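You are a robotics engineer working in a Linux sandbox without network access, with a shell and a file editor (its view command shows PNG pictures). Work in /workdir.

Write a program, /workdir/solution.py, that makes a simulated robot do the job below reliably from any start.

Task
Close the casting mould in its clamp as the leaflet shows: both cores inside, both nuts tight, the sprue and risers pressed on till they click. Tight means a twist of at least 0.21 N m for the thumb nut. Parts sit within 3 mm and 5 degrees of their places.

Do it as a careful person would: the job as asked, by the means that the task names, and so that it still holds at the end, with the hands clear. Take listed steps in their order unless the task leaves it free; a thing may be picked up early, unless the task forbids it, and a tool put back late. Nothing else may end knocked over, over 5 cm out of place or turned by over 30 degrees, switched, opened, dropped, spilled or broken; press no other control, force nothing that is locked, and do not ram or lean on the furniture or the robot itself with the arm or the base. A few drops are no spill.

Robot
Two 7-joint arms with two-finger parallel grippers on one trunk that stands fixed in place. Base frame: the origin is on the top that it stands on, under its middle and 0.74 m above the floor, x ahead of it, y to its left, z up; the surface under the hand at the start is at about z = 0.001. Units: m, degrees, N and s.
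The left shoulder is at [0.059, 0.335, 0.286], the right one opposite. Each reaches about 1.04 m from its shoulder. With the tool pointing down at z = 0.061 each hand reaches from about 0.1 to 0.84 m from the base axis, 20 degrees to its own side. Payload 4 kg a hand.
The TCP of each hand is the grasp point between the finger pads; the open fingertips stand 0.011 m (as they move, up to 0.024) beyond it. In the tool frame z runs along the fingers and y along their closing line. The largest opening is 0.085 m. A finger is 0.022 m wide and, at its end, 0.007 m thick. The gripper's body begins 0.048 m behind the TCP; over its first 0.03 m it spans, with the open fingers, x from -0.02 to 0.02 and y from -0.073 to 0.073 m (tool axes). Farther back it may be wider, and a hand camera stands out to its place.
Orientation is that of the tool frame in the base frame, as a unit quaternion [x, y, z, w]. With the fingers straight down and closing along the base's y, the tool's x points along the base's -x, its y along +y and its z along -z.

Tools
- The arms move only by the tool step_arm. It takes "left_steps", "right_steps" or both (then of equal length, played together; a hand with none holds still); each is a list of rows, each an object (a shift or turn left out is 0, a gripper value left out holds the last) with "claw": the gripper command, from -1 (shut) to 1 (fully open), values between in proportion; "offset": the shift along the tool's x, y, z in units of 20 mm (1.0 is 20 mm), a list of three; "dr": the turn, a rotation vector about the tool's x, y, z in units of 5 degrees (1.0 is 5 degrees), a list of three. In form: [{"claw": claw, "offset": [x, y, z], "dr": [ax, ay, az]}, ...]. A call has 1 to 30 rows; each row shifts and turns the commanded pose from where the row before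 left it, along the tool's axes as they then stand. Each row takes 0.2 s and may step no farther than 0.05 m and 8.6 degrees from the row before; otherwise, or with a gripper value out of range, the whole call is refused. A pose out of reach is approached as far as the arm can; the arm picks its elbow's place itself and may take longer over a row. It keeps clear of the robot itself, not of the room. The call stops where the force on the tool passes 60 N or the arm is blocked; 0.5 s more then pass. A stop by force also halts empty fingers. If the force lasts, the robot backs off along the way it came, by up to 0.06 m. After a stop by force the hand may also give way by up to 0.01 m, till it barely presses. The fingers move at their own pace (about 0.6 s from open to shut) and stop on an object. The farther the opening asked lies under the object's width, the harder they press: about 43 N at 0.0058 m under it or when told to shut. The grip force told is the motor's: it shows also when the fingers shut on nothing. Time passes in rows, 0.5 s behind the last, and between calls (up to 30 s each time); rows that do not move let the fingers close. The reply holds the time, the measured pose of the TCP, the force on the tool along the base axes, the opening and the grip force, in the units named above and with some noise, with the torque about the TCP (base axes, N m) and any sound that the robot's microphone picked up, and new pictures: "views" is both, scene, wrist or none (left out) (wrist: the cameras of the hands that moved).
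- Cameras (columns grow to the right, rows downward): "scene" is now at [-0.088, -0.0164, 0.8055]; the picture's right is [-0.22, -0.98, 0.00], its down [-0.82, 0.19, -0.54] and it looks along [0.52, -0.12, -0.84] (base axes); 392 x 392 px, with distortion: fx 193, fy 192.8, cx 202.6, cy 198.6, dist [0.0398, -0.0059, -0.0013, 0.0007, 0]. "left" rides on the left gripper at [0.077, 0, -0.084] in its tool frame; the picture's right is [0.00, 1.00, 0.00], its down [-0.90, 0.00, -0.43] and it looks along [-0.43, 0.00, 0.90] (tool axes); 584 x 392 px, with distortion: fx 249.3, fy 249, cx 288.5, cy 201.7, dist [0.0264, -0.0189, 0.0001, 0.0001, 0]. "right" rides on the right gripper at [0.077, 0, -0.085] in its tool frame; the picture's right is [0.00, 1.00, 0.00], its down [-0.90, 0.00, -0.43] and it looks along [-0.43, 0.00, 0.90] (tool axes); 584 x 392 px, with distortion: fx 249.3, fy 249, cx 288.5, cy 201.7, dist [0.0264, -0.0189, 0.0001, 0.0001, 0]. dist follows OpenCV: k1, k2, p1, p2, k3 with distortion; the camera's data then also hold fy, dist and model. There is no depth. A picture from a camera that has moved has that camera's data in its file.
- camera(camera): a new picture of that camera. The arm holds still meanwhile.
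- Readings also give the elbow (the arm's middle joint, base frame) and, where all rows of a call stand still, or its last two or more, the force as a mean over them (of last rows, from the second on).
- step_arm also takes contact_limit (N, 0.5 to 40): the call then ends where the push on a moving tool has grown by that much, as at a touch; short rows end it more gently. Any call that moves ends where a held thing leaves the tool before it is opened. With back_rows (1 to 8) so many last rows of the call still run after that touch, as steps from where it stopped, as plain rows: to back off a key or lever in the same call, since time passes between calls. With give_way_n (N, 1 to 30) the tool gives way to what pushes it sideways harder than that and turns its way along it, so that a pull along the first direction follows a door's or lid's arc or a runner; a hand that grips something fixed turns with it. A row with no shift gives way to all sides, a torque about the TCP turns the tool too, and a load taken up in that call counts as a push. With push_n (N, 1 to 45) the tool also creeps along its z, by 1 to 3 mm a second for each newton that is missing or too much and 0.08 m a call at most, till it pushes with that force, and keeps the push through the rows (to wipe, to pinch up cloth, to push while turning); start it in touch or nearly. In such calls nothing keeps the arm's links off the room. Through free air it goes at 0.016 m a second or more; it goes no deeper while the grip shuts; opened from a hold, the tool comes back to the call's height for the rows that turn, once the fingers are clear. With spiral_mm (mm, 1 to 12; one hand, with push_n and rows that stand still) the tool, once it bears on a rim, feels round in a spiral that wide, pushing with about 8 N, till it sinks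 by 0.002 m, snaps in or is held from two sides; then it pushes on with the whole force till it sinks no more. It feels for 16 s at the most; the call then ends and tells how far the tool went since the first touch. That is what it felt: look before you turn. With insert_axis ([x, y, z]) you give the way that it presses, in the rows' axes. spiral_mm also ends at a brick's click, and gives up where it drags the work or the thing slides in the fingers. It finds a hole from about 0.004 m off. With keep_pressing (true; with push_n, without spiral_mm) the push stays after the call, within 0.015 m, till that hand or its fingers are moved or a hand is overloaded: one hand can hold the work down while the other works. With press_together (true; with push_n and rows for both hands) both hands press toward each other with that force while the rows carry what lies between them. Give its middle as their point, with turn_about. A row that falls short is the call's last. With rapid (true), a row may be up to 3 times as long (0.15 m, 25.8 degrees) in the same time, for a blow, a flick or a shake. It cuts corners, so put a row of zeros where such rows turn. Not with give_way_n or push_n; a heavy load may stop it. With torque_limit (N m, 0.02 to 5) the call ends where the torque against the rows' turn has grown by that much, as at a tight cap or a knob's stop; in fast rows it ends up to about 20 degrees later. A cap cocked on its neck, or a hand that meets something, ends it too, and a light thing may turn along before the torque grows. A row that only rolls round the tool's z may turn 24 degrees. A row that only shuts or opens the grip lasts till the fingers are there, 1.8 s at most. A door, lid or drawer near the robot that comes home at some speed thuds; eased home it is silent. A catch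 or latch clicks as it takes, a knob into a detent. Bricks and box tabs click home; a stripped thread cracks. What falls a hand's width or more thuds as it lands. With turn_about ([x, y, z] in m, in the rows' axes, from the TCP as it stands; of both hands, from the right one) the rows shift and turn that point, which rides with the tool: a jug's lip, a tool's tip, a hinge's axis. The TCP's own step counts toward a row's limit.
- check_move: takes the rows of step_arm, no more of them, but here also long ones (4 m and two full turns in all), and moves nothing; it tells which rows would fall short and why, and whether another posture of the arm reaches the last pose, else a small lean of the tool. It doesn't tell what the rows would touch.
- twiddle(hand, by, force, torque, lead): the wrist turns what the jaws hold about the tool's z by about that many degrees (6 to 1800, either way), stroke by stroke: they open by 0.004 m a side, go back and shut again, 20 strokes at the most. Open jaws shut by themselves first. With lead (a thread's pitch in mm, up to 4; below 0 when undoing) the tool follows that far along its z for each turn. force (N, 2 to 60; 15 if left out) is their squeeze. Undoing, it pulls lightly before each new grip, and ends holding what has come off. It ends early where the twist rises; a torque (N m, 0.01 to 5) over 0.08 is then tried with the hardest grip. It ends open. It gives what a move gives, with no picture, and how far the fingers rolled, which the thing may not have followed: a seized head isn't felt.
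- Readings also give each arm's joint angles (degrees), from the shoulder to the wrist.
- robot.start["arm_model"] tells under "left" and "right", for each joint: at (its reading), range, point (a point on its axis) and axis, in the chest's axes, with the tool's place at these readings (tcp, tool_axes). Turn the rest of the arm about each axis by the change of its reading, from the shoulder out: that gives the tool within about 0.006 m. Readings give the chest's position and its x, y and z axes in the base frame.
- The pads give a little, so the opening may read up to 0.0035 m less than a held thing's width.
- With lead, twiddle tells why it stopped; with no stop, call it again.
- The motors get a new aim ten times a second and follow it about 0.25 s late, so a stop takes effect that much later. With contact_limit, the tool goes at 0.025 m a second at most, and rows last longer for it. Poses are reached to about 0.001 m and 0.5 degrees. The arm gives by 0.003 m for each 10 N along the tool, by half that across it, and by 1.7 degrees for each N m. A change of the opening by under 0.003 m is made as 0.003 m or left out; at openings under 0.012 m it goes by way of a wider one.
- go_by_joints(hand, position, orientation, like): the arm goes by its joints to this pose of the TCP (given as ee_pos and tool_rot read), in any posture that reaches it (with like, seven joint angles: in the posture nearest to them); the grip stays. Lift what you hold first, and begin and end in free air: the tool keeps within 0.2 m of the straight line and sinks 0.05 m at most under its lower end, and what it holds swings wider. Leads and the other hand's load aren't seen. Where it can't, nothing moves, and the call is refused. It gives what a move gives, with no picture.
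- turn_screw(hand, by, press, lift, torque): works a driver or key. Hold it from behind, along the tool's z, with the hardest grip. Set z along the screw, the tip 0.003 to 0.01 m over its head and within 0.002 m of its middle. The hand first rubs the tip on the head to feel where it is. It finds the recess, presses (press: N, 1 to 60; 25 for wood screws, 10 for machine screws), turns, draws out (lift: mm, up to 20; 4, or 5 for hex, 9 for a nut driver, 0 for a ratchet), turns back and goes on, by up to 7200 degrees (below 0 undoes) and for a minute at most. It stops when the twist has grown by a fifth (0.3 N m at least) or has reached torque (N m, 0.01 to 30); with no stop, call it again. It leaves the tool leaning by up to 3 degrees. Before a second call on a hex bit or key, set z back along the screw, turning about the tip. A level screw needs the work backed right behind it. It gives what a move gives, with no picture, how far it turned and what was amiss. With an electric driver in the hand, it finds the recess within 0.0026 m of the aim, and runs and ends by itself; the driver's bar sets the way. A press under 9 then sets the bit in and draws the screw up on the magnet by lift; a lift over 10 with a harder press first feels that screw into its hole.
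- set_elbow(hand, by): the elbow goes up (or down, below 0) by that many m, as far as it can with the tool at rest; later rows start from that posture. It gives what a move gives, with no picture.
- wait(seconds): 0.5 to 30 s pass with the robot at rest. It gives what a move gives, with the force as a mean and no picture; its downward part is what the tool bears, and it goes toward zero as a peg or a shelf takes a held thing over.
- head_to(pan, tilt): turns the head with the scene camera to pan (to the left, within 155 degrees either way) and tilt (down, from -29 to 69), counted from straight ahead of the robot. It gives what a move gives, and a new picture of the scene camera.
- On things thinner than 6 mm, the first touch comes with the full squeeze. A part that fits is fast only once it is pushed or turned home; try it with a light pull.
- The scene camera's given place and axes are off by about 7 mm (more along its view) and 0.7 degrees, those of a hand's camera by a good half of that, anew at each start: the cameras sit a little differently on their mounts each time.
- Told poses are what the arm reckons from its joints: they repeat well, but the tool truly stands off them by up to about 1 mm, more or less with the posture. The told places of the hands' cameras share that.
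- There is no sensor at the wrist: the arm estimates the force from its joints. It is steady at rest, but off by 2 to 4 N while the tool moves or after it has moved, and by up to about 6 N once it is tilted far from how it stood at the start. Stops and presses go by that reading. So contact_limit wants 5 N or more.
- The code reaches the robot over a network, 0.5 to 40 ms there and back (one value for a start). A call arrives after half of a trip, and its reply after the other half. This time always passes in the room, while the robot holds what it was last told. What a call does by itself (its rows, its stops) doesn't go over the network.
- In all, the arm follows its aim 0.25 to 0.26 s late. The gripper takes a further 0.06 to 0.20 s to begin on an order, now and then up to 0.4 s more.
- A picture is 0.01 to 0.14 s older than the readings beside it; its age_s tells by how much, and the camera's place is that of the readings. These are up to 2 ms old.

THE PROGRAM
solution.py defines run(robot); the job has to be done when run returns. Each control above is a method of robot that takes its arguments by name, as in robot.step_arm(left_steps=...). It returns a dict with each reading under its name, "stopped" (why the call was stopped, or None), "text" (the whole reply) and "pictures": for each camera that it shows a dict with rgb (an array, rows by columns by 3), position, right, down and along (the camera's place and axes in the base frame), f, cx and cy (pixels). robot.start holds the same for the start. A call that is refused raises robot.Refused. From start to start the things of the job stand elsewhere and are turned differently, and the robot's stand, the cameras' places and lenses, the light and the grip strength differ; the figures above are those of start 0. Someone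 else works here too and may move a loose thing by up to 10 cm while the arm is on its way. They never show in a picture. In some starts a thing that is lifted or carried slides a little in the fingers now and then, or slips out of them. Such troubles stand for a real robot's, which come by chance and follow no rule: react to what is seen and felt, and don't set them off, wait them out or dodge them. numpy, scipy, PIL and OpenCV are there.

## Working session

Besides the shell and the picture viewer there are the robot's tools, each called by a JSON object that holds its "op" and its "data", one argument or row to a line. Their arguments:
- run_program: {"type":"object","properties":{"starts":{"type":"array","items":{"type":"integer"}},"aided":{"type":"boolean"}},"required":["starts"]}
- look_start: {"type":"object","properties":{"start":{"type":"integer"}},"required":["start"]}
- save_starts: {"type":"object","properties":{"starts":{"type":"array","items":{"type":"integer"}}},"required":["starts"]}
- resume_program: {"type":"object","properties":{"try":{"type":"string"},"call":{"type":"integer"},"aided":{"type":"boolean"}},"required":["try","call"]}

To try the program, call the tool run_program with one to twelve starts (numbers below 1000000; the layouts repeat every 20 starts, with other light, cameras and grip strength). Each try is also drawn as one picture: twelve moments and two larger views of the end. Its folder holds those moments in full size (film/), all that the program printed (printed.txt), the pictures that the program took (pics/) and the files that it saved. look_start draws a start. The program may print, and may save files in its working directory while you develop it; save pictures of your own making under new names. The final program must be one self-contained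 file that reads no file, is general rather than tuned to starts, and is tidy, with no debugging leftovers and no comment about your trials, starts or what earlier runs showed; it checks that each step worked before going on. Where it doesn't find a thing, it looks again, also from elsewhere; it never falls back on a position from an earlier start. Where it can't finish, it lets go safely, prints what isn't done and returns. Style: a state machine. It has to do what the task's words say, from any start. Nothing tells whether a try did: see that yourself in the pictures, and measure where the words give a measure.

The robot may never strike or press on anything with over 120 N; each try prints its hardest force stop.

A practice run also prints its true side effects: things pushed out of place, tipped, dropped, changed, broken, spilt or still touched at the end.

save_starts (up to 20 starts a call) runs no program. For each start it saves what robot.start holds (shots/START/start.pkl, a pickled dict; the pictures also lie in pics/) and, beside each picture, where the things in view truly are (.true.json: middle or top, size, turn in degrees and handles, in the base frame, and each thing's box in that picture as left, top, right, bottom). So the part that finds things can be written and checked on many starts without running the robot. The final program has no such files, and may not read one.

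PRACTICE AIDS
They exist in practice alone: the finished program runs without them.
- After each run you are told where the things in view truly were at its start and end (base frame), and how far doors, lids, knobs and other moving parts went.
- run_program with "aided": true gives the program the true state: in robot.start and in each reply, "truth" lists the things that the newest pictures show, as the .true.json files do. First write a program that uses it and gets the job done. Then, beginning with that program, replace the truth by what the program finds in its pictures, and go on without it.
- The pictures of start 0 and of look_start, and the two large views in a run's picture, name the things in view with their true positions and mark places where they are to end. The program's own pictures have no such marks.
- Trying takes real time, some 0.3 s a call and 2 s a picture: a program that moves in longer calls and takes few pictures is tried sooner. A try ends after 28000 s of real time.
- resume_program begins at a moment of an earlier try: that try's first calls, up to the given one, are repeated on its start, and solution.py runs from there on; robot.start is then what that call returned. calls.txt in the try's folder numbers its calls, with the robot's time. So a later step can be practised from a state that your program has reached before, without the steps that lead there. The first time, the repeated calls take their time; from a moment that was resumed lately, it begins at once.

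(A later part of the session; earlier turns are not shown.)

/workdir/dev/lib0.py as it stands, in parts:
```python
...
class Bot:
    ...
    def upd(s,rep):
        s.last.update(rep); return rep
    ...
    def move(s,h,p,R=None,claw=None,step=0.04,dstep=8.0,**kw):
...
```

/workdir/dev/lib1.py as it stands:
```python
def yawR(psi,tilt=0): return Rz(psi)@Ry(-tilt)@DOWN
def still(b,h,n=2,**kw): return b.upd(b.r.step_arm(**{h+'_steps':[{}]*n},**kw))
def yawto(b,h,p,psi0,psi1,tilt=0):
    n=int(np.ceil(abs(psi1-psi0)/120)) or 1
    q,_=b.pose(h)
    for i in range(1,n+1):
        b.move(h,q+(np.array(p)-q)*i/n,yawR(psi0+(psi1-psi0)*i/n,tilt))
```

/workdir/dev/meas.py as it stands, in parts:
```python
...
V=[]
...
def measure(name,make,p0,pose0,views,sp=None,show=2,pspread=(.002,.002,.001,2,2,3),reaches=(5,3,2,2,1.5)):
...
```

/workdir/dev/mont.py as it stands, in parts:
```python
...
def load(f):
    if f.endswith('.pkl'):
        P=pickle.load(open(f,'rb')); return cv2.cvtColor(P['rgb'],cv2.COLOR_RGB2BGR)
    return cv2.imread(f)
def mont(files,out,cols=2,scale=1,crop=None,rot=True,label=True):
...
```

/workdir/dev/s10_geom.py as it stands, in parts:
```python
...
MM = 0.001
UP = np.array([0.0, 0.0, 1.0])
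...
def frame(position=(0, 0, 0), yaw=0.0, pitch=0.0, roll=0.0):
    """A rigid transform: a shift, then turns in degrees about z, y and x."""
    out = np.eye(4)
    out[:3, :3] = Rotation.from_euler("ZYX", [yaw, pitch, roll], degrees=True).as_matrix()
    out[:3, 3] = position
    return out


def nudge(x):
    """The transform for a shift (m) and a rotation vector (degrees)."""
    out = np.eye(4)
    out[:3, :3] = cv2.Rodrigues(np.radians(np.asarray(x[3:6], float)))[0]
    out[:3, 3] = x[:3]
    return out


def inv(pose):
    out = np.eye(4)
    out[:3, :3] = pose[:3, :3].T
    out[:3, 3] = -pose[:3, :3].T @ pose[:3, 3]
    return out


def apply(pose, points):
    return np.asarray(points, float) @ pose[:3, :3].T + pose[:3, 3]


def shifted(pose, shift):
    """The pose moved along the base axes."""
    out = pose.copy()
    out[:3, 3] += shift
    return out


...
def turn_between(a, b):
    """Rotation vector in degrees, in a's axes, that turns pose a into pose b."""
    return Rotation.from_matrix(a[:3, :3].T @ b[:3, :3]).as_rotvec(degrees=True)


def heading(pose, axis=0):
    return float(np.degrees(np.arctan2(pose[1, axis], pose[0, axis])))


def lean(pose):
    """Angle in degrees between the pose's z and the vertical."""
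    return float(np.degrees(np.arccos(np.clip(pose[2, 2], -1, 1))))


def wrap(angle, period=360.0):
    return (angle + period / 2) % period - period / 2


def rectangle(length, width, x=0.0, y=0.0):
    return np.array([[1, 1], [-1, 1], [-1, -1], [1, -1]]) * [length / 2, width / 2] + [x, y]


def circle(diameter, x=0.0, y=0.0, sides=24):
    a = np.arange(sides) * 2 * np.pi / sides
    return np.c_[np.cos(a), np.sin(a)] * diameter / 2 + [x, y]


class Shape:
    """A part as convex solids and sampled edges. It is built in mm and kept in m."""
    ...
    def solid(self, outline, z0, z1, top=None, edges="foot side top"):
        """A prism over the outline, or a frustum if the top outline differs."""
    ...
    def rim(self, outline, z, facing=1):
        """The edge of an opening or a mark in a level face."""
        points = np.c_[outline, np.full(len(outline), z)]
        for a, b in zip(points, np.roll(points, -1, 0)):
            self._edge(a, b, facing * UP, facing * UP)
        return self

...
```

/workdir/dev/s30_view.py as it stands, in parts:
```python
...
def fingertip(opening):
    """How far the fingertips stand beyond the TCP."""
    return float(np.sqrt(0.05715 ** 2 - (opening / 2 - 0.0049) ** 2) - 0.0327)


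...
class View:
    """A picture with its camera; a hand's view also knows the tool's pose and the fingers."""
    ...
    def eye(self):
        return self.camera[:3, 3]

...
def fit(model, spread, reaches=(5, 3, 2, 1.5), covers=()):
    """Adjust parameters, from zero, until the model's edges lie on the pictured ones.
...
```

View /workdir/a.png

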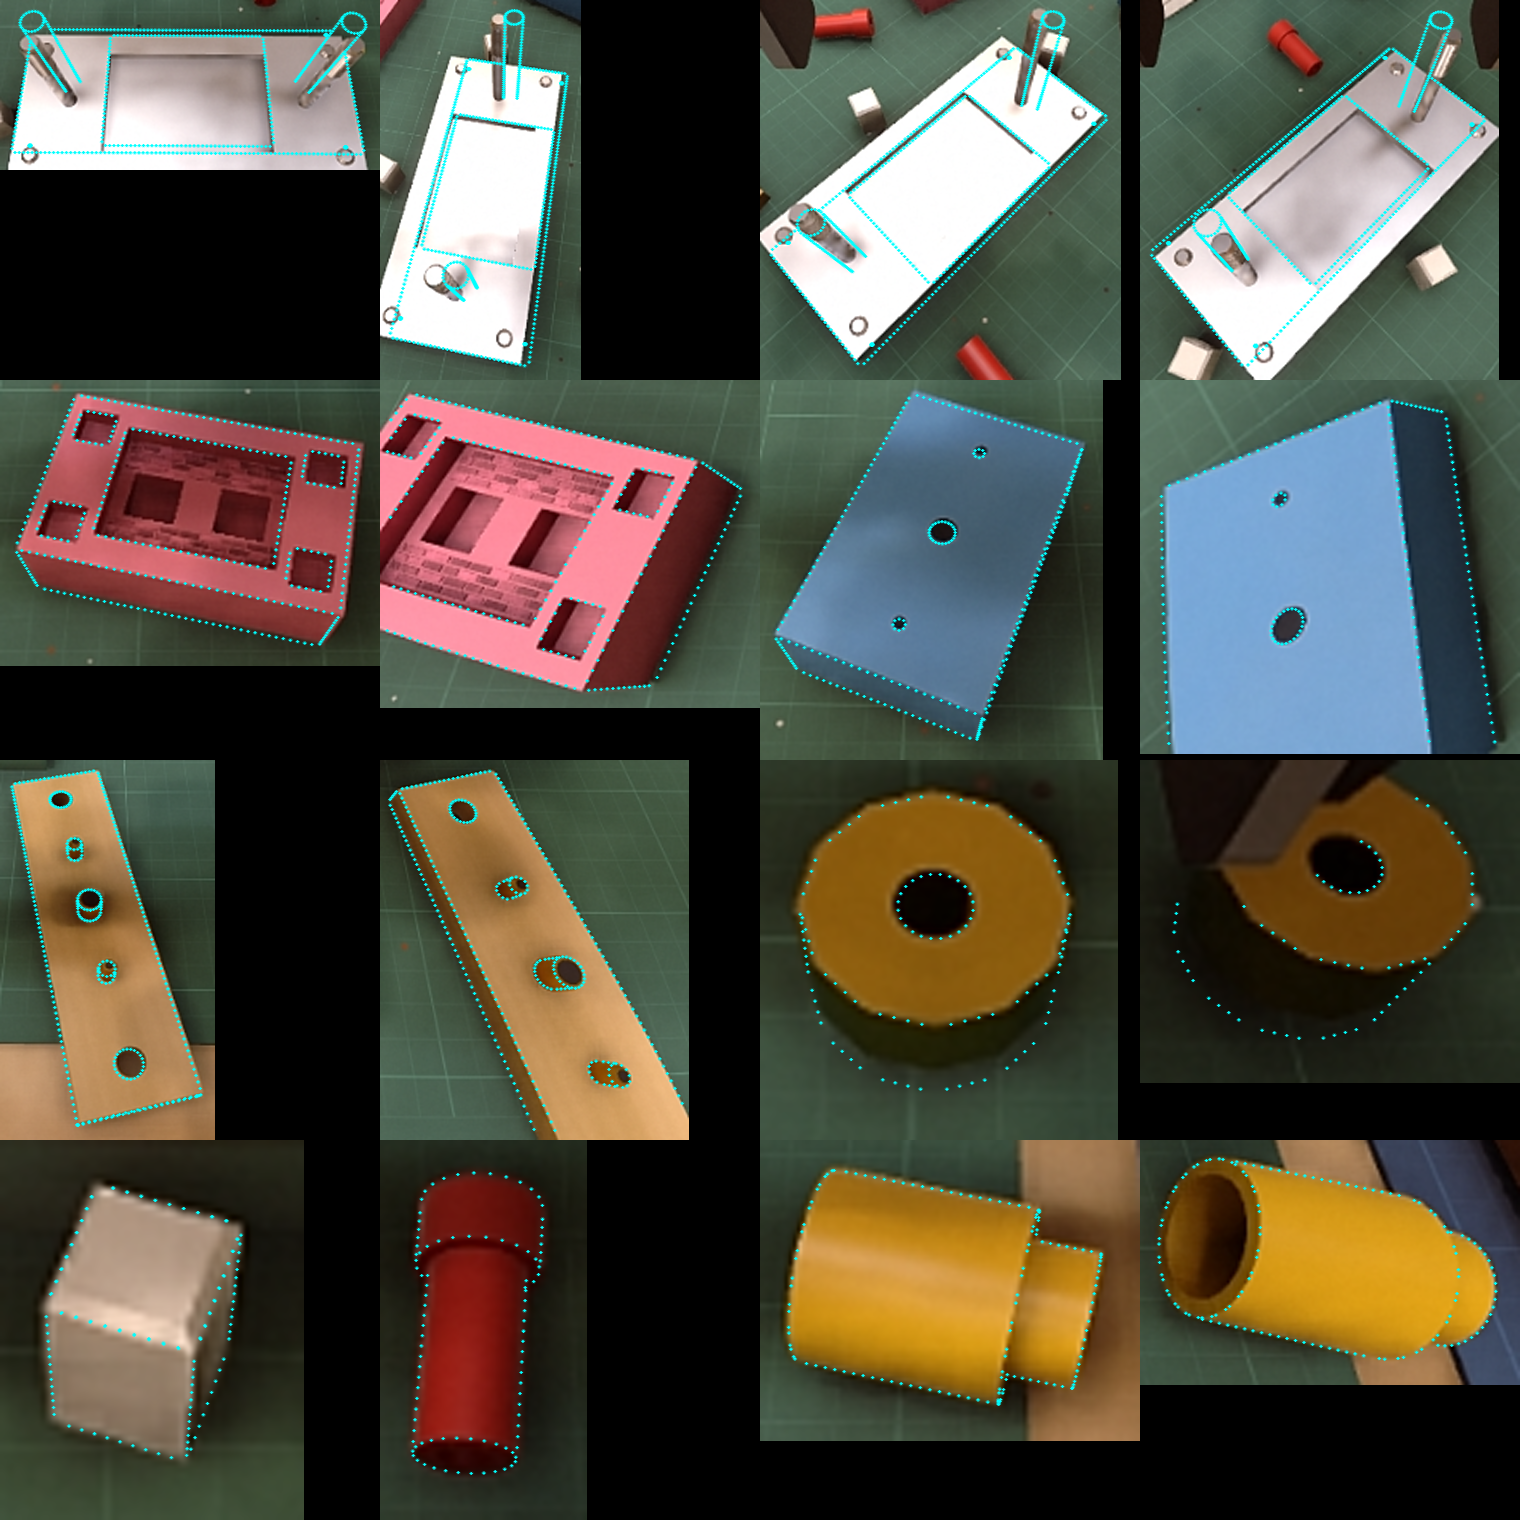

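```bash
cd /workdir; cat > dev/meas2.py <<'E'
exec(open('dev/meas.py').read().split("if __name__")[0])
ims=[]
def base(L,W,H,pl,pw,sx,sd,sh,bx,by):
    s=Shape().solid(rectangle(L,W),0,H,edges='top').rim(rectangle(pl,pw),H)
    for a in (1,-1):
        s.solid(circle(sd,a*sx),H,sh,edges='side top')
        for b in (1,-1): s.rim(circle(8,a*bx,b*by,12),H+.5)
    return s
p,i=measure('base',base,dict(L=164,W=72,H=16,pl=81,pw=51,sx=58,sd=8,sh=83,bx=73,by=27),frame([.339,-.005,.002],90),V[:11],pspread=(.004,.004,1e-5,.3,.3,3),show=11,reaches=(8,6,4,3,2,1.5))
ims+=[i[0],i[1],i[2],i[-2]]
def lower(sx,sd,sw,sz):
    s=Shape(1)
    for a in (1,-1): s.rim(rectangle(sd,sw,a*sx),sz)
    return s
vs=[v for v in V if np.linalg.norm(v.eye[:2]-[.232,.109])<0.15]
ims+=measure('lower',lower,dict(sx=11,sd=14,sw=14,sz=18),frame([.23253,.10924,.002],-102.5),vs,pspread=(.0001,.0001,1e-5,.01,.01,.1))[1]
def nut(D,H,d,z0): return Shape().solid(circle(D,sides=12),z0,H).rim(circle(d),H)
ims+=measure('nut',nut,dict(D=29,H=16,d=8,z0=4),frame([.433,-.127,.002],-89),V,pspread=(.002,.002,1e-5,.3,.3,10))[1]
mont(ims,'a.png',4)
E
python3 dev/meas2.py
```

```text
base sup 0.91 [338.   -4.8   2. ] yaw 89.9 lean 0.2 {'L': 164.4, 'W': 72.3, 'H': 16.29, 'pl': 80.9, 'pw': 50.82, 'sx': 57.99, 'sd': 7.59, 'sh': 81.31, 'bx': 73.03, 'by': 27.0}
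lower sup 0.93 [232.72 109.08   2.  ] yaw -102.5 lean 0.0 {'sx': 12.01, 'sd': 13.71, 'sw': 13.71, 'sz': 18.71}
nut sup 0.96 [ 433.31 -127.44    2.  ] yaw -89.4 lean 0.2 {'D': 29.01, 'H': 16.17, 'd': 8.08, 'z0': 5.11}
```

View /workdir/a.png

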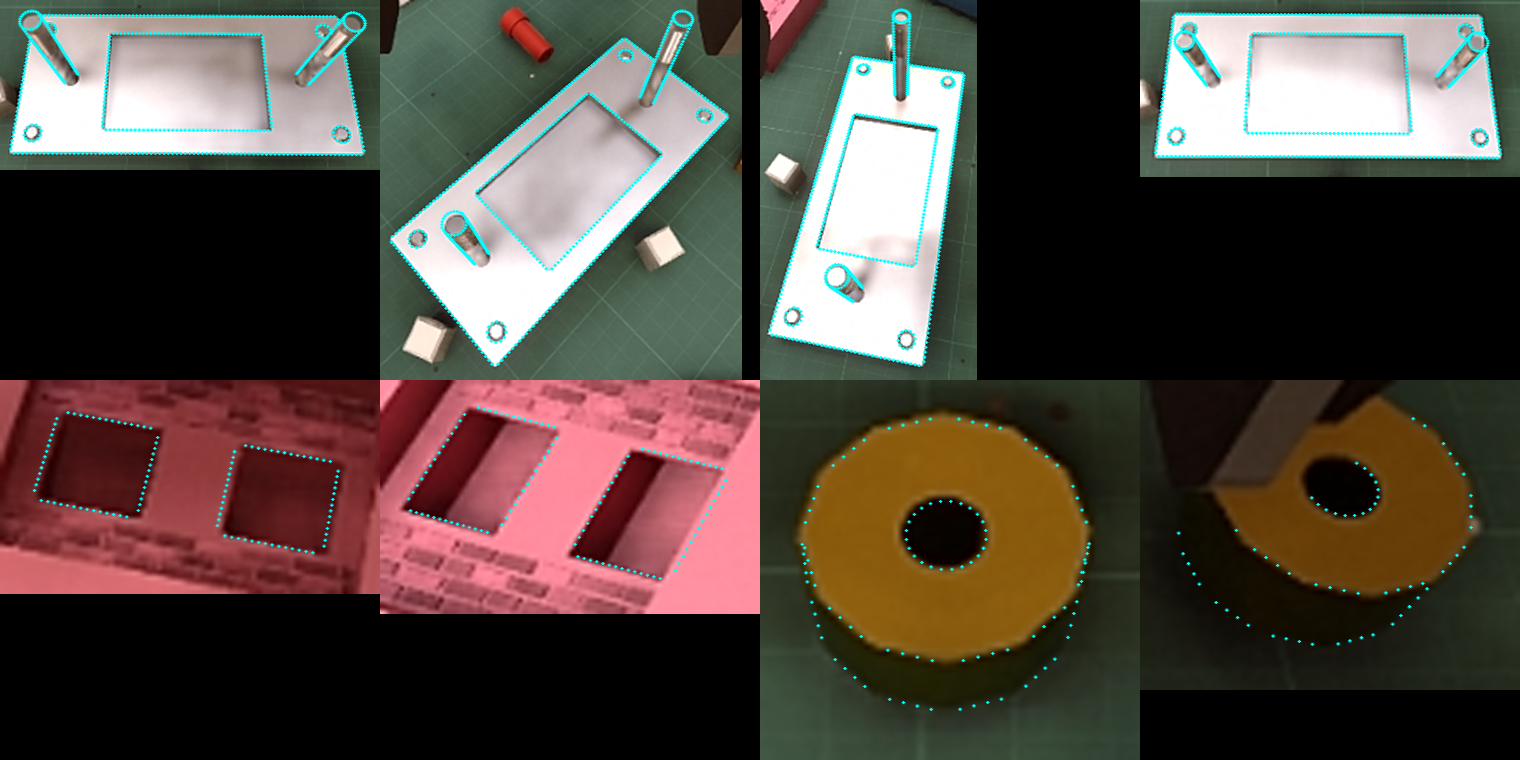

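```bash
cd /workdir; python3 - <<'E'
import pickle
for s in range(20):
    st=pickle.load(open(f'shots/{s}/start.pkl','rb')); print(s,st['left_joint angles'],st['right_joint angles'])
E
cat dev/lib0.py dev/lib1.py > solution.py; cat >> solution.py <<'E'
def run(robot):
    b=Bot(robot)
    b.move('left',[0.27,0.58,0.32],yawR(60))
    h='right'
    yawto(b,h,[0.34,0,0.15],0,-90)
    log=[]
    for ax in range(3):
        c=0
        for d in [0.2]*14+[-0.2]*14:
            o=[0,0,0];o[ax]=d/20;c+=d
            rep=b.upd(robot.step_arm(right_steps=[{'offset':o}])); log.append((ax,c,*rep['right_ee_pos'],*rep['right_joint angles']))
    for ax in range(2):
        c=0
        for d in [0.2]*8+[-0.2]*8:
            o=[0,0,0];o[ax]=d/20;c+=d
            rep=b.upd(robot.step_arm(right_steps=[{'offset':[0,0,-.15]},{'offset':o},{'offset':[0,0,.075]},{'offset':[0,0,.075]}])); log.append((ax+3,c,*rep['right_ee_pos'],*rep['right_joint angles']))
    np.save('log.npy',np.array(log))
    r=robot.check_move(right_steps=[{'offset':[0,0,-1]},{'offset':[15,0,0]},{'offset':[0,0,0],'dr':[0,9,0]}]); print({k:v for k,v in r.items() if k!='pictures'})
    r=robot.check_move(right_steps=[{'offset':[0,0,-1]},{'offset':[-14,-12,0]},{'offset':[0,0,4]},{'offset':[0,0,0],'dr':[0,0,60]}]); print({k:v for k,v in r.items() if k!='pictures'})
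    r=robot.go_by_joints(hand='right',position=[0.3,-0.3,0.3],orientation=list(Rot.from_matrix(yawR(-90)).as_quat()),like=[10,0,0,110,0,70,80]); print(r['text'])
E
```

```text
0 [-5.5, 14.9, -38.0, 81.5, 9.1, 86.7, 147.9] [-10.2, 17.9, -47.6, 81.6, 13.1, 86.2, 143.1]
1 [127.9, -32.2, 77.3, 97.0, 31.3, 90.7, 127.6] [21.0, 10.9, -20.5, 85.9, 3.8, 83.8, 138.4]
2 [-6.0, 12.6, -33.4, 90.4, 7.0, 79.2, 152.0] [-9.8, 17.8, -44.4, 90.0, 12.6, 77.3, 144.0]
3 [-3.6, 14.9, -35.8, 82.0, 8.7, 86.0, 148.1] [-33.4, 20.4, -73.5, 87.0, 19.6, 87.1, 140.0]
4 [-25.8, 31.8, -62.3, 86.7, 28.5, 78.6, 141.4] [29.4, 13.3, -13.3, 85.2, 3.1, 82.1, 137.2]
5 [-34.0, 33.6, -75.8, 83.3, 32.5, 87.8, 139.6] [-1.9, 21.0, -40.5, 87.2, 13.9, 76.9, 140.1]
6 [26.3, 27.2, -19.4, 58.8, 8.7, 95.3, 137.1] [115.9, -41.6, 77.2, 102.2, 40.4, 89.1, 136.4]
7 [12.3, 18.4, -22.5, 79.6, 7.0, 83.4, 145.5] [-44.3, 37.2, -86.0, 90.7, 37.2, 87.0, 137.0]
8 [14.4, 7.8, -24.1, 85.3, 3.2, 87.6, 141.6] [-37.2, 33.5, -73.7, 91.1, 32.5, 80.1, 140.3]
9 [-1.5, 21.5, -39.4, 90.0, 14.1, 73.4, 139.9] [-27.3, 15.4, -61.1, 83.4, 13.4, 89.0, 146.9]
10 [-4.1, 16.0, -38.4, 80.2, 9.9, 87.2, 146.3] [124.5, -27.2, 78.7, 93.7, 26.7, 91.7, 133.8]
11 [-2.5, 14.9, -33.6, 86.4, 8.3, 81.2, 148.6] [1.0, 20.3, -38.4, 80.6, 12.5, 83.3, 140.9]
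12 [-7.3, 14.0, -35.7, 93.5, 8.4, 75.2, 150.3] [-10.9, 18.6, -45.5, 92.3, 13.4, 74.9, 143.4]
13 [-19.0, 23.6, -65.4, 81.4, 21.4, 88.4, 135.0] [-19.5, 19.3, -57.1, 88.7, 16.3, 80.8, 141.2]
14 [42.2, 31.0, 3.3, 50.8, -1.7, 98.2, 140.3] [-16.4, 12.6, 24.8, 87.5, -5.3, 81.1, -138.5]
15 [-38.2, 34.6, -76.7, 90.4, 33.9, 82.1, 139.0] [-3.4, 19.3, -40.7, 85.4, 12.6, 79.9, 142.1]
16 [-30.4, 20.3, -47.5, 95.6, 15.7, 71.1, 159.4] [5.8, 18.9, -31.2, 79.3, 9.7, 84.4, 143.4]
17 [-51.2, 33.3, -102.6, 95.7, 32.4, 92.0, 127.5] [40.2, 17.7, -4.9, 81.9, 1.4, 80.3, 134.9]
18 [-25.6, 31.8, -62.6, 85.5, 28.4, 79.8, 141.5] [-2.1, 22.2, -41.8, 88.0, 15.2, 75.4, 138.6]
19 [134.4, -46.5, 69.9, 104.0, 43.1, 94.2, 111.8] [-0.5, 18.5, -36.7, 83.7, 10.9, 81.5, 143.5]
```

{"op": "run_program", "data": {
  "starts": [0],
  "aided": true
}}

```text
start 0: the program ran to its end; ended at 113 s after 121 calls; force stops 0; side effects: none; picture: runs/005_start0/film.png
truly, at the start (base frame, m): lower mould half middle [0.232, 0.109, 0.014], turned -102.0 degrees; window core middle [0.329, 0.09, 0.014], turned -66.0 degrees; window core middle [0.284, -0.008, 0.014], turned -108.0 degrees; upper mould half middle [0.375, 0.165, 0.016], turned 159.0 degrees; clamp bar middle [0.216, -0.109, 0.011], turned 13.0 degrees; thumb nut middle [0.235, -0.205, 0.01], turned 119.0 degrees; vent riser middle [0.224, 0.021, 0.009], turned -132.0 degrees; thumb nut middle [0.433, -0.127, 0.01], turned -89.0 degrees; vent riser middle [0.419, -0.052, 0.009], turned 176.0 degrees; pouring sprue middle [0.383, -0.233, 0.017], turned -103.0 degrees; mould leaflet middle [0.592, -0.005, 0.133], turned -90.0 degrees; model coal wagon middle [0.368, 0.325, 0.016], turned -94.0 degrees; model railway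 signal middle [0.443, 0.349, 0.028], turned -90.0 degrees; loft floor middle [0.393, -0.346, 0.019], turned -87.0 degrees; sluice gate middle [0.298, -0.326, 0.022], turned -94.0 degrees; short stone wall middle [0.228, -0.301, 0.026], turned 0.0 degrees
truly, at the end (base frame, m): lower mould half middle [0.232, 0.109, 0.014], turned -102.0 degrees; window core middle [0.329, 0.09, 0.014], turned -66.0 degrees; window core middle [0.284, -0.008, 0.014], turned -108.0 degrees; upper mould half middle [0.375, 0.165, 0.016], turned 159.0 degrees; clamp bar middle [0.216, -0.109, 0.011], turned 13.0 degrees; thumb nut middle [0.235, -0.205, 0.01], turned 119.0 degrees; vent riser middle [0.224, 0.021, 0.009], turned -132.0 degrees; thumb nut middle [0.433, -0.127, 0.01], turned -89.0 degrees; vent riser middle [0.419, -0.052, 0.009], turned 176.0 degrees; pouring sprue middle [0.383, -0.233, 0.017], turned -103.0 degrees; sluice gate middle [0.298, -0.326, 0.022], turned -94.0 degrees; short stone wall middle [0.228, -0.301, 0.026], turned 0.0 degrees; short stone wall middle [0.228, -0.351, 0.026], turned 0.0 degrees; loft floor middle [0.393, -0.346, 0.019], turned -87.0 degrees; model poplar tree middle [0.333, -0.461, 0.039], turned -85.0 degrees; stone window wall middle [0.248, -0.441, 0.026], turned -92.0 degrees
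p_z': [0.002, 0.031]}, {'name': 'clamp bar', 'centre': [0.216, -0.109, 0.011], 'size': [0.144, 0.04, 0.018], 'yaw': 13.0, 'tilt': 0, 'foot_top_z': [0.002, 0.02]}, {'name': 'thumb nut', 'centre': [0.235, -0.205, 0.01], 'size': [0.029, 0.029, 0.016], 'yaw': 119.0, 'tilt': 0, 'foot_top_z': [0.002, 0.018]}, {'name': 'vent riser', 'centre': [0.224, 0.021, 0.009], 'size': [0.016, 0.016, 0.034], 'yaw': -132.0, 'tilt': 94, 'foot_top_z': [0.0, 0.019]}, {'name': 'thumb nut', 'centre': [0.433, -0.127, 0.01], 'size': [0.029, 0.029, 0.016], 'yaw': -89.0, 'tilt': 0, 'foot_top_z': [0.002, 0.018]}, {'name': 'vent riser', 'centre': [0.419, -0.052, 0.009], 'size': [0.016, 0.016, 0.034], 'yaw': 176.0, 'tilt': 94, 'foot_top_z': [0.0, 0.019]}, {'name': 'pouring sprue', 'centre': [0.383, -0.233, 0.017], 'size': [0.029, 0.029, 0.04], 'yaw': -103.0, 'tilt': 90, 'foot_top_z': [0.002, 0.031]}, {'name': 'mould leaflet', 'centre': [0.592, -0.005, 0.133], 'size': [0.42, 0.193, 0.265], 'yaw': -90.0, 'tilt': 0, 'foot_top_z': [0.0, 0.265]}, {'name': 'viaduct deck', 'centre': [0.213, 0.635, 0.013], 'size': [0.242, 0.058, 0.022], 'yaw': -90.0, 'tilt': 0, 'foot_top_z': [0.002, 0.024]}, {'name': 'scenic river base', 'centre': [0.343, 0.635, 0.01], 'size': [0.27, 0.12, 0.016], 'yaw': -90.0, 'tilt': 0, 'foot_top_z': [0.002, 0.018]}, {'name': 'short stone wall', 'centre': [0.228, -0.301, 0.026], 'size': [0.059, 0.014, 0.048], 'yaw': 0.0, 'tilt': 0, 'foot_top_z': [0.002, 0.05]}, {'name': 'model steam engine', 'centre': [0.368, 0.425, 0.022], 'size': [0.054, 0.025, 0.039], 'yaw': -85.0, 'tilt': 0, 'foot_top_z': [0.002, 0.041]}, {'name': 'model coal wagon', 'centre': [0.368, 0.325, 0.016], 'size': [0.044, 0.024, 0.027], 'yaw': -94.0, 'tilt': 0, 'foot_top_z': [0.002, 0.029]}]}
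t: 112.9
left_ee_pos: [0.2705, 0.5792, 0.3194]
left_tool_rot: [-0.498, 0.867, 0.0, 0.001]
left_force: [0.5, 1.5, -1.4]
left_ft_torque: [-0.17, 0.11, 0.01]
left_opening: 0.0853
left_finger_force: 0.0
left_joint angles: [-48.2, 2.8, 2.0, 101.4, -0.2, 75.7, 170.6]
left_elbow: [0.0701, 0.3488, 0.7061]
right_ee_pos: [0.2997, -0.3004, 0.3004]
right_tool_rot: [0.707, 0.707, -0.001, 0.002]
right_force: [0.8, 0.6, 0.0]
right_ft_torque: [-0.17, 0.17, -0.03]
right_opening: 0.0853
right_finger_force: 0.0
right_joint angles: [2.8, -8.0, -3.6, 115.1, -0.3, 72.8, 83.7]
right_elbow: [0.001, -0.3381, 0.702]
chest position: [-0.0001, -0.0001, 0.2857]
chest axes: [[1.0, 0.0, 0.0], [0.0, 1.0, 0.0], [0.0, 0.0, 1.0]]
head pan, tilt: [-12.8, 57.5]
```

```bash
cd /workdir; grep "^{" runs/005_start0/printed.txt | sed "s/'truth'.*//" | cut -c1-900; python3 - <<'E'
import numpy as np
np.set_printoptions(precision=1,suppress=True,linewidth=200)
L=np.load('runs/005_start0/log.npy')
p0=L[0,2:5]
for ax in range(5):
    l=L[L[:,0]==ax]; d=(l[:,2:5]-p0)*1e3; d=d[:,[1,0,2]]*[1,1,-1]
    print('axis',ax); print(' cmd',' '.join('%4.1f'%v for v in l[:,1]))
    for k in range(3): print('   '+'xyz'[k],' '.join('%4.1f'%v for v in d[:,k]))
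E
```

```text
{'stopped': None, 'text': 'every row is in reach', 'every row is in reach': '', 
{'stopped': None, 'text': 'right hand would fall short: row 2, 3, 4 (row 2: joint 4 at its end (1 is at the shoulder); short by 0.075 m and 0.0 degrees; no clear posture reaches the last pose from here)', 'right hand would fall short': 'row 2, 3, 4 (row 2: joint 4 at its end (1 is at the shoulder); short by 0.075 m and 0.0 degrees; no clear posture reaches the last pose from here)', 
axis 0
 cmd  0.2  0.4  0.6  0.8  1.0  1.2  1.4  1.6  1.8  2.0  2.2  2.4  2.6  2.8  2.6  2.4  2.2  2.0  1.8  1.6  1.4  1.2  1.0  0.8  0.6  0.4  0.2  0.0
   x  0.0  1.1  1.0  1.0  1.0  1.0  1.6  1.5  1.5  2.7  2.6  2.6  2.6  2.6  2.6  2.6  2.6  2.6  2.6  1.4  1.9  1.9  0.9  0.9  0.9  0.9  0.9 -0.1
   y  0.0  0.3  0.3  0.3  0.3  0.3  0.0  0.0  0.0  0.3  0.3  0.3  0.3  0.3  0.3  0.3  0.3  0.3  0.3 -0.2 -0.2 -0.1 -0.4 -0.4 -0.4 -0.4 -0.4 -0.5
   z -0.0 -0.3 -0.2 -0.2 -0.2 -0.2 -0.2 -0.3 -0.3 -0.1 -0.0 -0.1 -0.0 -0.1 -0.0 -0.0 -0.0 -0.0 -0.0 -0.0  0.1  0.1  0.1 -0.0  0.1  0.1  0.1  0.2
axis 1
 cmd  0.2  0.4  0.6  0.8  1.0  1.2  1.4  1.6  1.8  2.0  2.2  2.4  2.6  2.8  2.6  2.4  2.2  2.0  1.8  1.6  1.4  1.2  1.0  0.8  0.6  0.4  0.2  0.0
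   x  0.0 -0.3 -0.3 -0.3 -0.3 -0.2  0.5  0.5  0.5 -0.1  0.0  0.0 -0.1  0.0  0.0 -0.1  0.0  0.0  0.0  0.2  0.2  0.2  0.2  0.2  0.2  0.7  0.7  0.7
   y -0.5  0.7  0.5  0.6  0.6  0.5  1.0  1.0  1.0  2.0  1.9  1.9  2.0  1.9  1.9  2.0  1.9  1.9  1.9  1.0  1.2  1.2  1.2  1.2  1.2  0.0  0.1  0.1
   z  0.2 -0.0  0.1 -0.0 -0.0 -0.0  0.1 -0.2 -0.1  0.2  0.3  0.2  0.2  0.2  0.2  0.2  0.2  0.2  0.2  0.2 -0.0 -0.0  0.1 -0.0 -0.0  0.1 -0.0  0.1
axis 2
 cmd  0.2  0.4  0.6  0.8  1.0  1.2  1.4  1.6  1.8  2.0  2.2  2.4  2.6  2.8  2.6  2.4  2.2  2.0  1.8  1.6  1.4  1.2  1.0  0.8  0.6  0.4  0.2  0.0
   x  0.7  0.7  0.7  0.7  0.3  0.4  0.4  0.4  0.4  0.6  0.7  0.7  0.7  0.7  0.7  0.7  0.7  0.7  0.7  0.6  0.6  0.6  0.6  0.6  0.6  0.5  0.5  0.5
   y  0.1  0.1  0.1  0.1 -0.3 -0.2 -0.2 -0.2 -0.2 -0.2 -0.1 -0.1 -0.2 -0.1 -0.1 -0.2 -0.2 -0.1 -0.1  0.1  0.2  0.1  0.1  0.1 -0.2 -0.2 -0.2 -0.2
   z  0.1  0.1  0.1  0.1  1.3  1.2  1.2  1.2  1.2  2.3  2.2  2.2  2.2  2.2  2.2  2.2  2.2  2.2  2.2  1.1  1.1  1.2  1.2  1.2  0.1  0.2  0.2  0.2
axis 3
 cmd  0.2  0.4  0.6  0.8  1.0  1.2  1.4  1.6  1.4  1.2  1.0  0.8  0.6  0.4  0.2  0.0
   x  0.6  0.8  1.1  1.1  1.1  1.5  1.8  2.2  1.8  1.9  1.7  1.6  1.1  0.9  0.4  0.4
   y  0.0 -0.2 -0.1 -0.3 -0.5 -0.2  0.1  0.2 -0.1 -0.4 -0.2 -0.3 -0.1 -0.1 -0.3 -0.4
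   z -0.4 -0.3  0.1  0.3 -0.1 -0.0 -0.5 -0.3 -0.0  0.4 -0.1 -0.0 -0.3  0.1 -0.1 -0.4
axis 4
 cmd  0.2  0.4  0.6  0.8  1.0  1.2  1.4  1.6  1.4  1.2  1.0  0.8  0.6  0.4  0.2  0.0
   x  0.3  0.0  0.0  0.3  0.4  0.8 -0.3  0.4 -0.1  0.1  0.8  0.4  0.3  0.3  0.2  0.4
   y  0.0  0.1 -0.1  1.3  0.9  1.0  0.8  1.4  1.0  1.2  0.3  0.3  0.2  0.1 -0.1 -0.1
   z -0.0 -0.0 -0.0 -0.4 -0.1  0.4 -0.2 -0.4  0.1 -0.0  0.1 -0.5 -0.5 -0.4 -0.0 -0.2
```

```bash
cd /workdir; cat > dev/s20_parts.py <<'E'


# ---------------------------------------------------------------- the kit (sizes in mm)

TABLE = 0.002
DOWN = frame(pitch=180)


@dataclass
class Part:
    name: str
    shape: Shape
    colour: str
    height: float
    width: float = 0.0   # between the jaws
    tips: float = 0.0    # height of the fingertips over the part's foot in a grip from above
    period: float = 180  # it looks the same after this turn about its z; 0 if it is round


def clamp_part():
    shape = Shape().solid(rectangle(164.3, 72.3), 0, 16, edges="top").rim(rectangle(81, 51), 16)
    for x in (1, -1):
        shape.solid(circle(7.7, 58 * x), 16, 81.3, edges="side top")
        for y in (1, -1):
            shape.rim(circle(8, 73 * x, 27 * y, sides=12), 16.5)
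    return Part("clamp", shape, "white", 16 * MM)


def lower_part():
    shape = Shape().solid(rectangle(80, 50), 0, 24).rim(rectangle(45.8, 33.8), 24)
    for x in (1, -1):
        for y in (1, -1):
            shape.rim(rectangle(10.2, 10.2, 31.5 * x, 15 * y), 24)
    return Part("lower mould half", shape, "pink", 24 * MM, 50 * MM, 9 * MM)


def core_part():
    shape = Shape(1.2).solid(rectangle(11, 11), 0, 1, top=rectangle(13, 13), edges="")
    shape.solid(rectangle(13, 13), 1, 22)
    shape.solid(rectangle(13, 13), 22, 23, top=rectangle(11, 11), edges="")
    return Part("core", shape, "white", 23 * MM, 13 * MM, 13.5 * MM, 90)


def upper_part():
    shape = Shape().solid(rectangle(72, 39), 0, 4.5, edges="").solid(rectangle(80, 50), 4.5, 28.5)
    shape.rim(circle(6.6), 28.5).rim(circle(3.1, 27, sides=8), 28.5).rim(circle(3.1, -27, sides=8), 28.5)
    return Part("upper mould half", shape, "blue", 28.5 * MM, 50 * MM, 11 * MM)


def bar_part():
    shape = Shape().solid(rectangle(144, 40), 0, 10).solid(circle(8.8), 10, 18)
    for x in (1, -1):
        shape.rim(circle(9.5, 58 * x), 10).solid(circle(5.9, 27 * x, sides=12), 10, 16.8)
    return Part("clamp bar", shape, "tan", 10 * MM, 40 * MM, 2.5 * MM)


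def nut_part():
    knob = circle(29, sides=12) @ frame(yaw=15)[:2, :2]
    shape = Shape(1.5).solid(circle(16), 0, 5, edges="").solid(knob, 5, 16).rim(circle(8.1), 16)
    return Part("thumb nut", shape, "yellow", 16 * MM, 28 * MM, 7.5 * MM, 30)


def sprue_part():
    shape = Shape(1.5).solid(circle(20), 0, 10, edges="foot side").solid(circle(29), 10, 40)
    return Part("sprue", shape.rim(circle(23), 40), "yellow", 40 * MM, 29 * MM, 18 * MM, 0)


def riser_part():
    shape = Shape(1.2).solid(circle(15.8), 0, 9).solid(circle(12.5), 9, 34, edges="side top")
    return Part("riser", shape, "red", 34 * MM, 12.5 * MM, 16 * MM, 0)


CLAMP, LOWER, CORE, UPPER = clamp_part(), lower_part(), core_part(), upper_part()
BAR, NUT, SPRUE, RISER = bar_part(), nut_part(), sprue_part(), riser_part()
PLATE = Shape().solid(rectangle(164.3, 72.3), 0, 16, edges="top")
E
sed -i '1i from dataclasses import dataclass\n' dev/s10_geom.py
cat > dev/s50_arm.py <<'E'


# ---------------------------------------------------------------- arms

class Trouble(Exception):
    """A step did not go as planned."""


def tool_pose(position, yaw, tilt=0.0):
    """The tool pointing down, its camera toward the robot at yaw 0; tilt raises the camera's side."""
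    return frame(position, yaw, tilt) @ DOWN


def tool_yaw(pose):
    return heading(pose, 1) - 90


class Arm:
    """One arm with its gripper and camera."""

    def __init__(self, robot, readings, name):
        self.robot, self.readings, self.name = robot, readings, name
        self.side = 1 if name == "left" else -1
        self.shoulder = np.array(readings["chest position"]) + readings["arm_model"][name]["point"][1]
        self.mount = np.eye(4)  # correction of the camera's told pose
        self.clamp = None       # the clamp's pose as this arm's camera finds it

    def read(self, what):
        return self.readings[f"{self.name}_{what}"]

    @property
    def pose(self):
        out = np.eye(4)
        out[:3, :3] = Rotation.from_quat(self.read("tool_rot")).as_matrix()
        out[:3, 3] = self.read("ee_pos")
        return out

    def call(self, method, **arguments):
        reply = getattr(self.robot, method)(**arguments)
        self.readings.update(reply)
        return reply

    def look(self):
        picture = self.call("camera", camera=self.name)["pictures"][self.name]
        view = View(picture, self.pose, self.read("opening"))
        view.camera = view.told @ self.mount
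        return view

    def rows(self, poses):
        """The rows that lead from the first pose through the others."""
        return [{"offset": (apply(inv(a), b[:3, 3]) / 0.02).tolist(), "dr": (turn_between(a, b) / 5).tolist()}
                for a, b in zip(poses, poses[1:])]

    def play(self, rows, **options):
        for first in range(0, len(rows), 30):
            reply = self.call("step_arm", **{f"{self.name}_steps": rows[first:first + 30]}, **options)
            if reply["stopped"]:
                break
        return reply

    def shifts(self, shift, step=0.03):
        """Rows for a straight shift along the base axes."""
        count = max(1, int(np.ceil(np.linalg.norm(shift) / step)))
        return [{"offset": (self.pose[:3, :3].T @ shift / count / 0.02).tolist()}] * count

    def bearing(self, pose):
        offset = pose[:2, 3] - self.shoulder[:2]
        return float(np.degrees(np.arctan2(offset[1], offset[0])))

    def twist(self, pose):
        """The tool's yaw counted from where its camera faces the shoulder; the wrist can't pass 0."""
        return (tool_yaw(pose) - self.bearing(pose)) % 360

    def reaches(self, pose):
        span = np.linalg.norm(apply(pose, [0, 0, -0.31]) - self.shoulder)
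        return 0.265 < span < 0.71 and 25 < self.twist(pose) < 335

    def line(self, start, goal, twist=None, step=0.035):
        """Poses from start to goal, turning the way that the wrist allows."""
        twist = self.twist(start) if twist is None else twist
        first, last = self.bearing(start) + twist, self.bearing(goal) + self.twist(goal)
        a, b = frame(yaw=-first) @ start, frame(yaw=-last) @ goal
        rest, shift = turn_between(a, b), goal[:3, 3] - start[:3, 3]
        count = int(max(np.linalg.norm(shift) / step, (abs(last - first) + np.linalg.norm(rest)) / 8)) + 1
        poses = []
        for share in np.arange(1, count + 1) / count:
            pose = frame(yaw=first + share * (last - first)) @ a @ nudge(np.r_[0, 0, 0, rest * share])
            pose[:3, 3] = start[:3, 3] + share * shift
            poses.append(pose)
        return poses

    def path(self, *goals, step=0.035):
        """Poses from the present one through the goals."""
        poses = [self.pose]
        by_joint = 180 - self.side * self.read("joint angles")[6]
        twist = by_joint + wrap(self.twist(self.pose) - by_joint)
        for goal in goals:
            poses += self.line(poses[-1], goal, twist, step)
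            twist = None
        return poses

    def move(self, *goals, step=0.035, **options):
        reply = self.play(self.rows(self.path(*goals, step=step)) + [{}], **options)
        short = np.linalg.norm(self.pose[:3, 3] - goals[-1][:3, 3])
        if reply["stopped"] or short > 0.006 or np.linalg.norm(turn_between(self.pose, goals[-1])) > 3:
            raise Trouble(f"the {self.name} arm fell short of its goal ({reply['stopped']})")

    def settle(self, goal, point=(0, 0, 0), tolerance=0.25 * MM, tries=5):
        """Bring a point of the tool to its goal; tiny steps only take effect as part of a hop."""
        for _ in range(tries):
            pose = self.pose
            error, turn = apply(goal, point) - apply(pose, point), turn_between(pose, goal)
            if np.linalg.norm(error[:2]) < tolerance and abs(error[2]) < 0.8 * MM and np.linalg.norm(turn) < 0.45:
                return
            if np.linalg.norm(error) < 1.2 * MM and np.linalg.norm(turn) < 0.7:
                goal_now = pose @ nudge(0.7 * np.r_[apply(inv(pose), goal[:3, 3]), turn])
            else:
                goal_now = goal
            hop = UP * 3 * MM
            self.play(self.rows([pose, shifted(pose, hop), shifted(goal_now, hop),
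                                 shifted(goal_now, hop / 2), goal_now]))

    def grip(self, opening):
        """Drive the jaws to an opening; 0 shuts them with the full squeeze."""
        self.play([{"claw": float(np.clip(opening / 0.0425 - 1, -1, 1))}])
E
cat > dev/x_phys.py <<'E'

import pickle,sys,os
np.set_printoptions(precision=2,suppress=True,linewidth=170)
NPIC=[0]
def keep(view,name,items=()):
    pickle.dump(dict(rgb=view.rgb,focal=view.focal,centre=view.centre,dist=view.dist,told=view.told,camera=view.camera,tool=view.tool,items=items),open(f'v{NPIC[0]:03d}_{name}.pkl','wb')); NPIC[0]+=1
def short(r,a):
    extra=[l for l in r['text'].split('\n') if not l.startswith(('left_','right_','chest','head','t:')) and 'joints allow' not in l]
    print('   ',np.array(a.read('ee_pos'))*1e3,'F',a.read('force'),'T',a.read('ft_torque'),'op',a.read('opening'),a.read('finger_force'),'t',r['t'],r['stopped'],extra)
def refine(part,pose,views,spread=(.003,.003,.001,.3,.3,4),reaches=(5,3,2,1.5),covers=()):
    x,sup=fit(lambda x:[(v,part.shape,pose@nudge(x),v.camera) for v in views],spread,reaches,covers)
    return pose@nudge(x),sup,x*[1e3,1e3,1e3,1,1,1]
def travel(a,goal,h=0.17):
    p=a.pose; h=max(h,goal[2,3],0)
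    a.move(shifted(p,UP*max(0,h-p[2,3])),shifted(goal,UP*(h-goal[2,3])),goal)
def calibrate(a,clamp):
    views=[]
    for w,z,t in ((50,.15,0),(135,.12,0),(225,.15,0),(310,.12,0)):
        pos=clamp[:3,3]+[0,0,z]; yaw=a.bearing(clamp)+w
        g=tool_pose(pos,yaw,t); g=g@frame([-0.02,0,0])
        travel(a,g,0.12); views.append(a.look())
    for shape,reaches in ((PLATE,(12,8,5,3)),(CLAMP.shape,(3,2,1.5))):
        m=a.mount
        x,sup=fit(lambda x:[(v,shape,clamp@nudge([x[6],x[7],0,0,0,x[8]]),v.told@m@nudge(x)) for v in views],[.004]*3+[.4]*3+[.005,.005,3],reaches)
        a.mount=m@nudge(x); clamp=clamp@nudge([x[6],x[7],0,0,0,x[8]])
    print('calib',a.name,sup,a.mount[:3,3]*1e3,turn_between(np.eye(4),a.mount),clamp[:3,3]*1e3,heading(clamp))
    a.clamp=clamp
def pick(a,part,pose,want=180):
    per=part.period or 15
    c=[pose@frame([0,0,part.tips+fingertip(part.width)],k)@DOWN for k in np.arange(0,360,per)]
    g=min(c,key=lambda g:abs(a.twist(g)-want))
    rel=inv(pose)@g
    a.grip(part.width+0.016)
    hi=part.height-part.tips+0.02
    travel(a,shifted(g@frame([-0.05,0,0]),UP*(hi+0.005))); v1=a.look()
    a.move(shifted(g,UP*hi)); v2=a.look()
    pose,sup,x=refine(part,pose,[v1,v2]); print(' found',part.name,'%.2f'%sup,x,pose[:3,3]*1e3)
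    keep(v1,'a',[(part.name,pose)]);keep(v2,'b',[(part.name,pose)])
    g=frame(pose[:3,3],heading(pose))@rel
    a.settle(shifted(g,UP*hi),tolerance=.0005)
    a.move(g,step=0.008); a.settle(g,tolerance=.0005,tries=2); r=a.play([{}]); short(r,a)
    r=a.play([{'claw':-1}]); r=a.play([{}]); short(r,a)
    held=inv(a.pose)@pose
    a.play(a.shifts(UP*0.02,0.01)+[{}]); v=a.look()
    p,sup,x=refine(part,a.pose@held,[v],(.0015,.0015,.0005,1.5,1.5,1.5)); held=inv(v.tool)@p
    print(' held %.2f'%sup,x,held[:3,3]*1e3,turn_between(DOWN,held)); keep(v,'held',[(part.name,p)])
    return held
def align(a,part,held,seat,entry,placed,want=180,yaws=None):
    per=part.period or 15
    c=[a.clamp@seat@frame(yaw=k) for k in np.arange(0,360,per)]
    goal=min(c,key=lambda g:abs(a.twist(g@inv(held))-want))
    rel=inv(a.clamp)@goal
    tool=shifted(goal@inv(held),UP*(entry+0.003))
    h=0.105+apply(held,[0,0,0])[2]
    travel(a,tool,max(h,tool[2,3])); v=a.look()
    covers=[(CLAMP.shape,a.clamp)]
    clamp=a.clamp
    p,sup,x=refine(part,v.tool@held,[v],(.0015,.0015,.0005,1.5,1.5,1.5),(3,2,1.5),covers=[(q.shape,clamp@s) for q,s in placed]+covers); held=inv(v.tool)@p
    print(' held %.2f'%sup,x,held[:3,3]*1e3,turn_between(DOWN,held))
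    covers=[(part.shape,p)]
    things=[(CLAMP,np.eye(4))]+placed
    for i,(q,s) in enumerate(things):
        pp,sup,x=refine(q,clamp@s,[v],(.001,.001,.001,.1,.1,.5),(3,2,1.5),covers=covers+[(q2.shape,clamp@s2) for j,(q2,s2) in enumerate(things) if j!=i]); print('   sees',q.name,'%.2f'%sup,x)
    keep(v,'hover',[(part.name,p)]+[(q.name,clamp@s) for q,s in things])
    tool=shifted(goal@inv(held),UP*(entry+0.002))
    a.settle(tool,held[:3,3]); print('   settled',(apply(a.pose,held[:3,3])-apply(tool,held[:3,3]))*1e3,turn_between(a.pose,tool))
    return held
def where(a,held): 
    p=inv(a.clamp)@a.pose@held; print('   in clamp',p[:3,3]*1e3,'yaw %.2f lean %.2f'%(heading(p),lean(p))); return p
def insert(a,held,depth,expect):
    r=a.play(a.shifts(-UP*(depth+0.005),0.002),contact_limit=6); short(r,a); p=where(a,held)
    if p[2,3]>expect+0.002:
        r=a.play([{}]*3,push_n=10,spiral_mm=3); short(r,a); p=where(a,held)
def release(a,part,held):
    p=a.pose@held
    a.grip(part.width+0.012); r=a.play([{}]); short(r,a)
    a.play(a.shifts(UP*0.04,0.01)+[{}]); v=a.look()
    p,sup,x=refine(part,p,[v],(.002,.002,.002,2,2,2)); q=inv(a.clamp)@p; keep(v,'done',[(part.name,p)])
    print(' placed %.2f'%sup,q[:3,3]*1e3,'yaw %.2f lean %.2f'%(heading(q),lean(q)))
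    return q
def park(a):
    travel(a,tool_pose([0.27,a.side*0.55,0.32],a.side*120),0.2)
def run(robot):
    R=dict(robot.start); L=Arm(robot,R,'left'); A=Arm(robot,R,'right')
    park(L)
    calibrate(A,frame([.338,-.005,TABLE],90))
    a=A; placed=[]
    for part,pose,seat,entry in [(LOWER,frame([.232,.109,TABLE],-102),[0,0,.011],.005),(CORE,frame([.284,-.008,TABLE],-108),[.012,0,.023],.006),(CORE,frame([.329,.09,TABLE],-66),[-.012,0,.023],.006),
            (UPPER,frame([.375,.165,TABLE],159),[0,0,.0305],.016),(BAR,frame([.216,-.109,TABLE],13),[0,0,.059],.0223)]:
        print('==',part.name)
        held=pick(a,part,pose)
        held=align(a,part,held,frame(seat),entry,placed,want=220)
        insert(a,held,entry+0.002,seat[2])
        q=release(a,part,held); placed.append((part,q))
    pickle.dump((A.mount,A.clamp,[(p.name,q) for p,q in placed]),open('state.pkl','wb'))
E
cat dev/s10_geom.py dev/s20_parts.py dev/s30_view.py dev/s50_arm.py dev/x_phys.py > solution.py; python3 -c "import solution"
```

```text
(no output)
```

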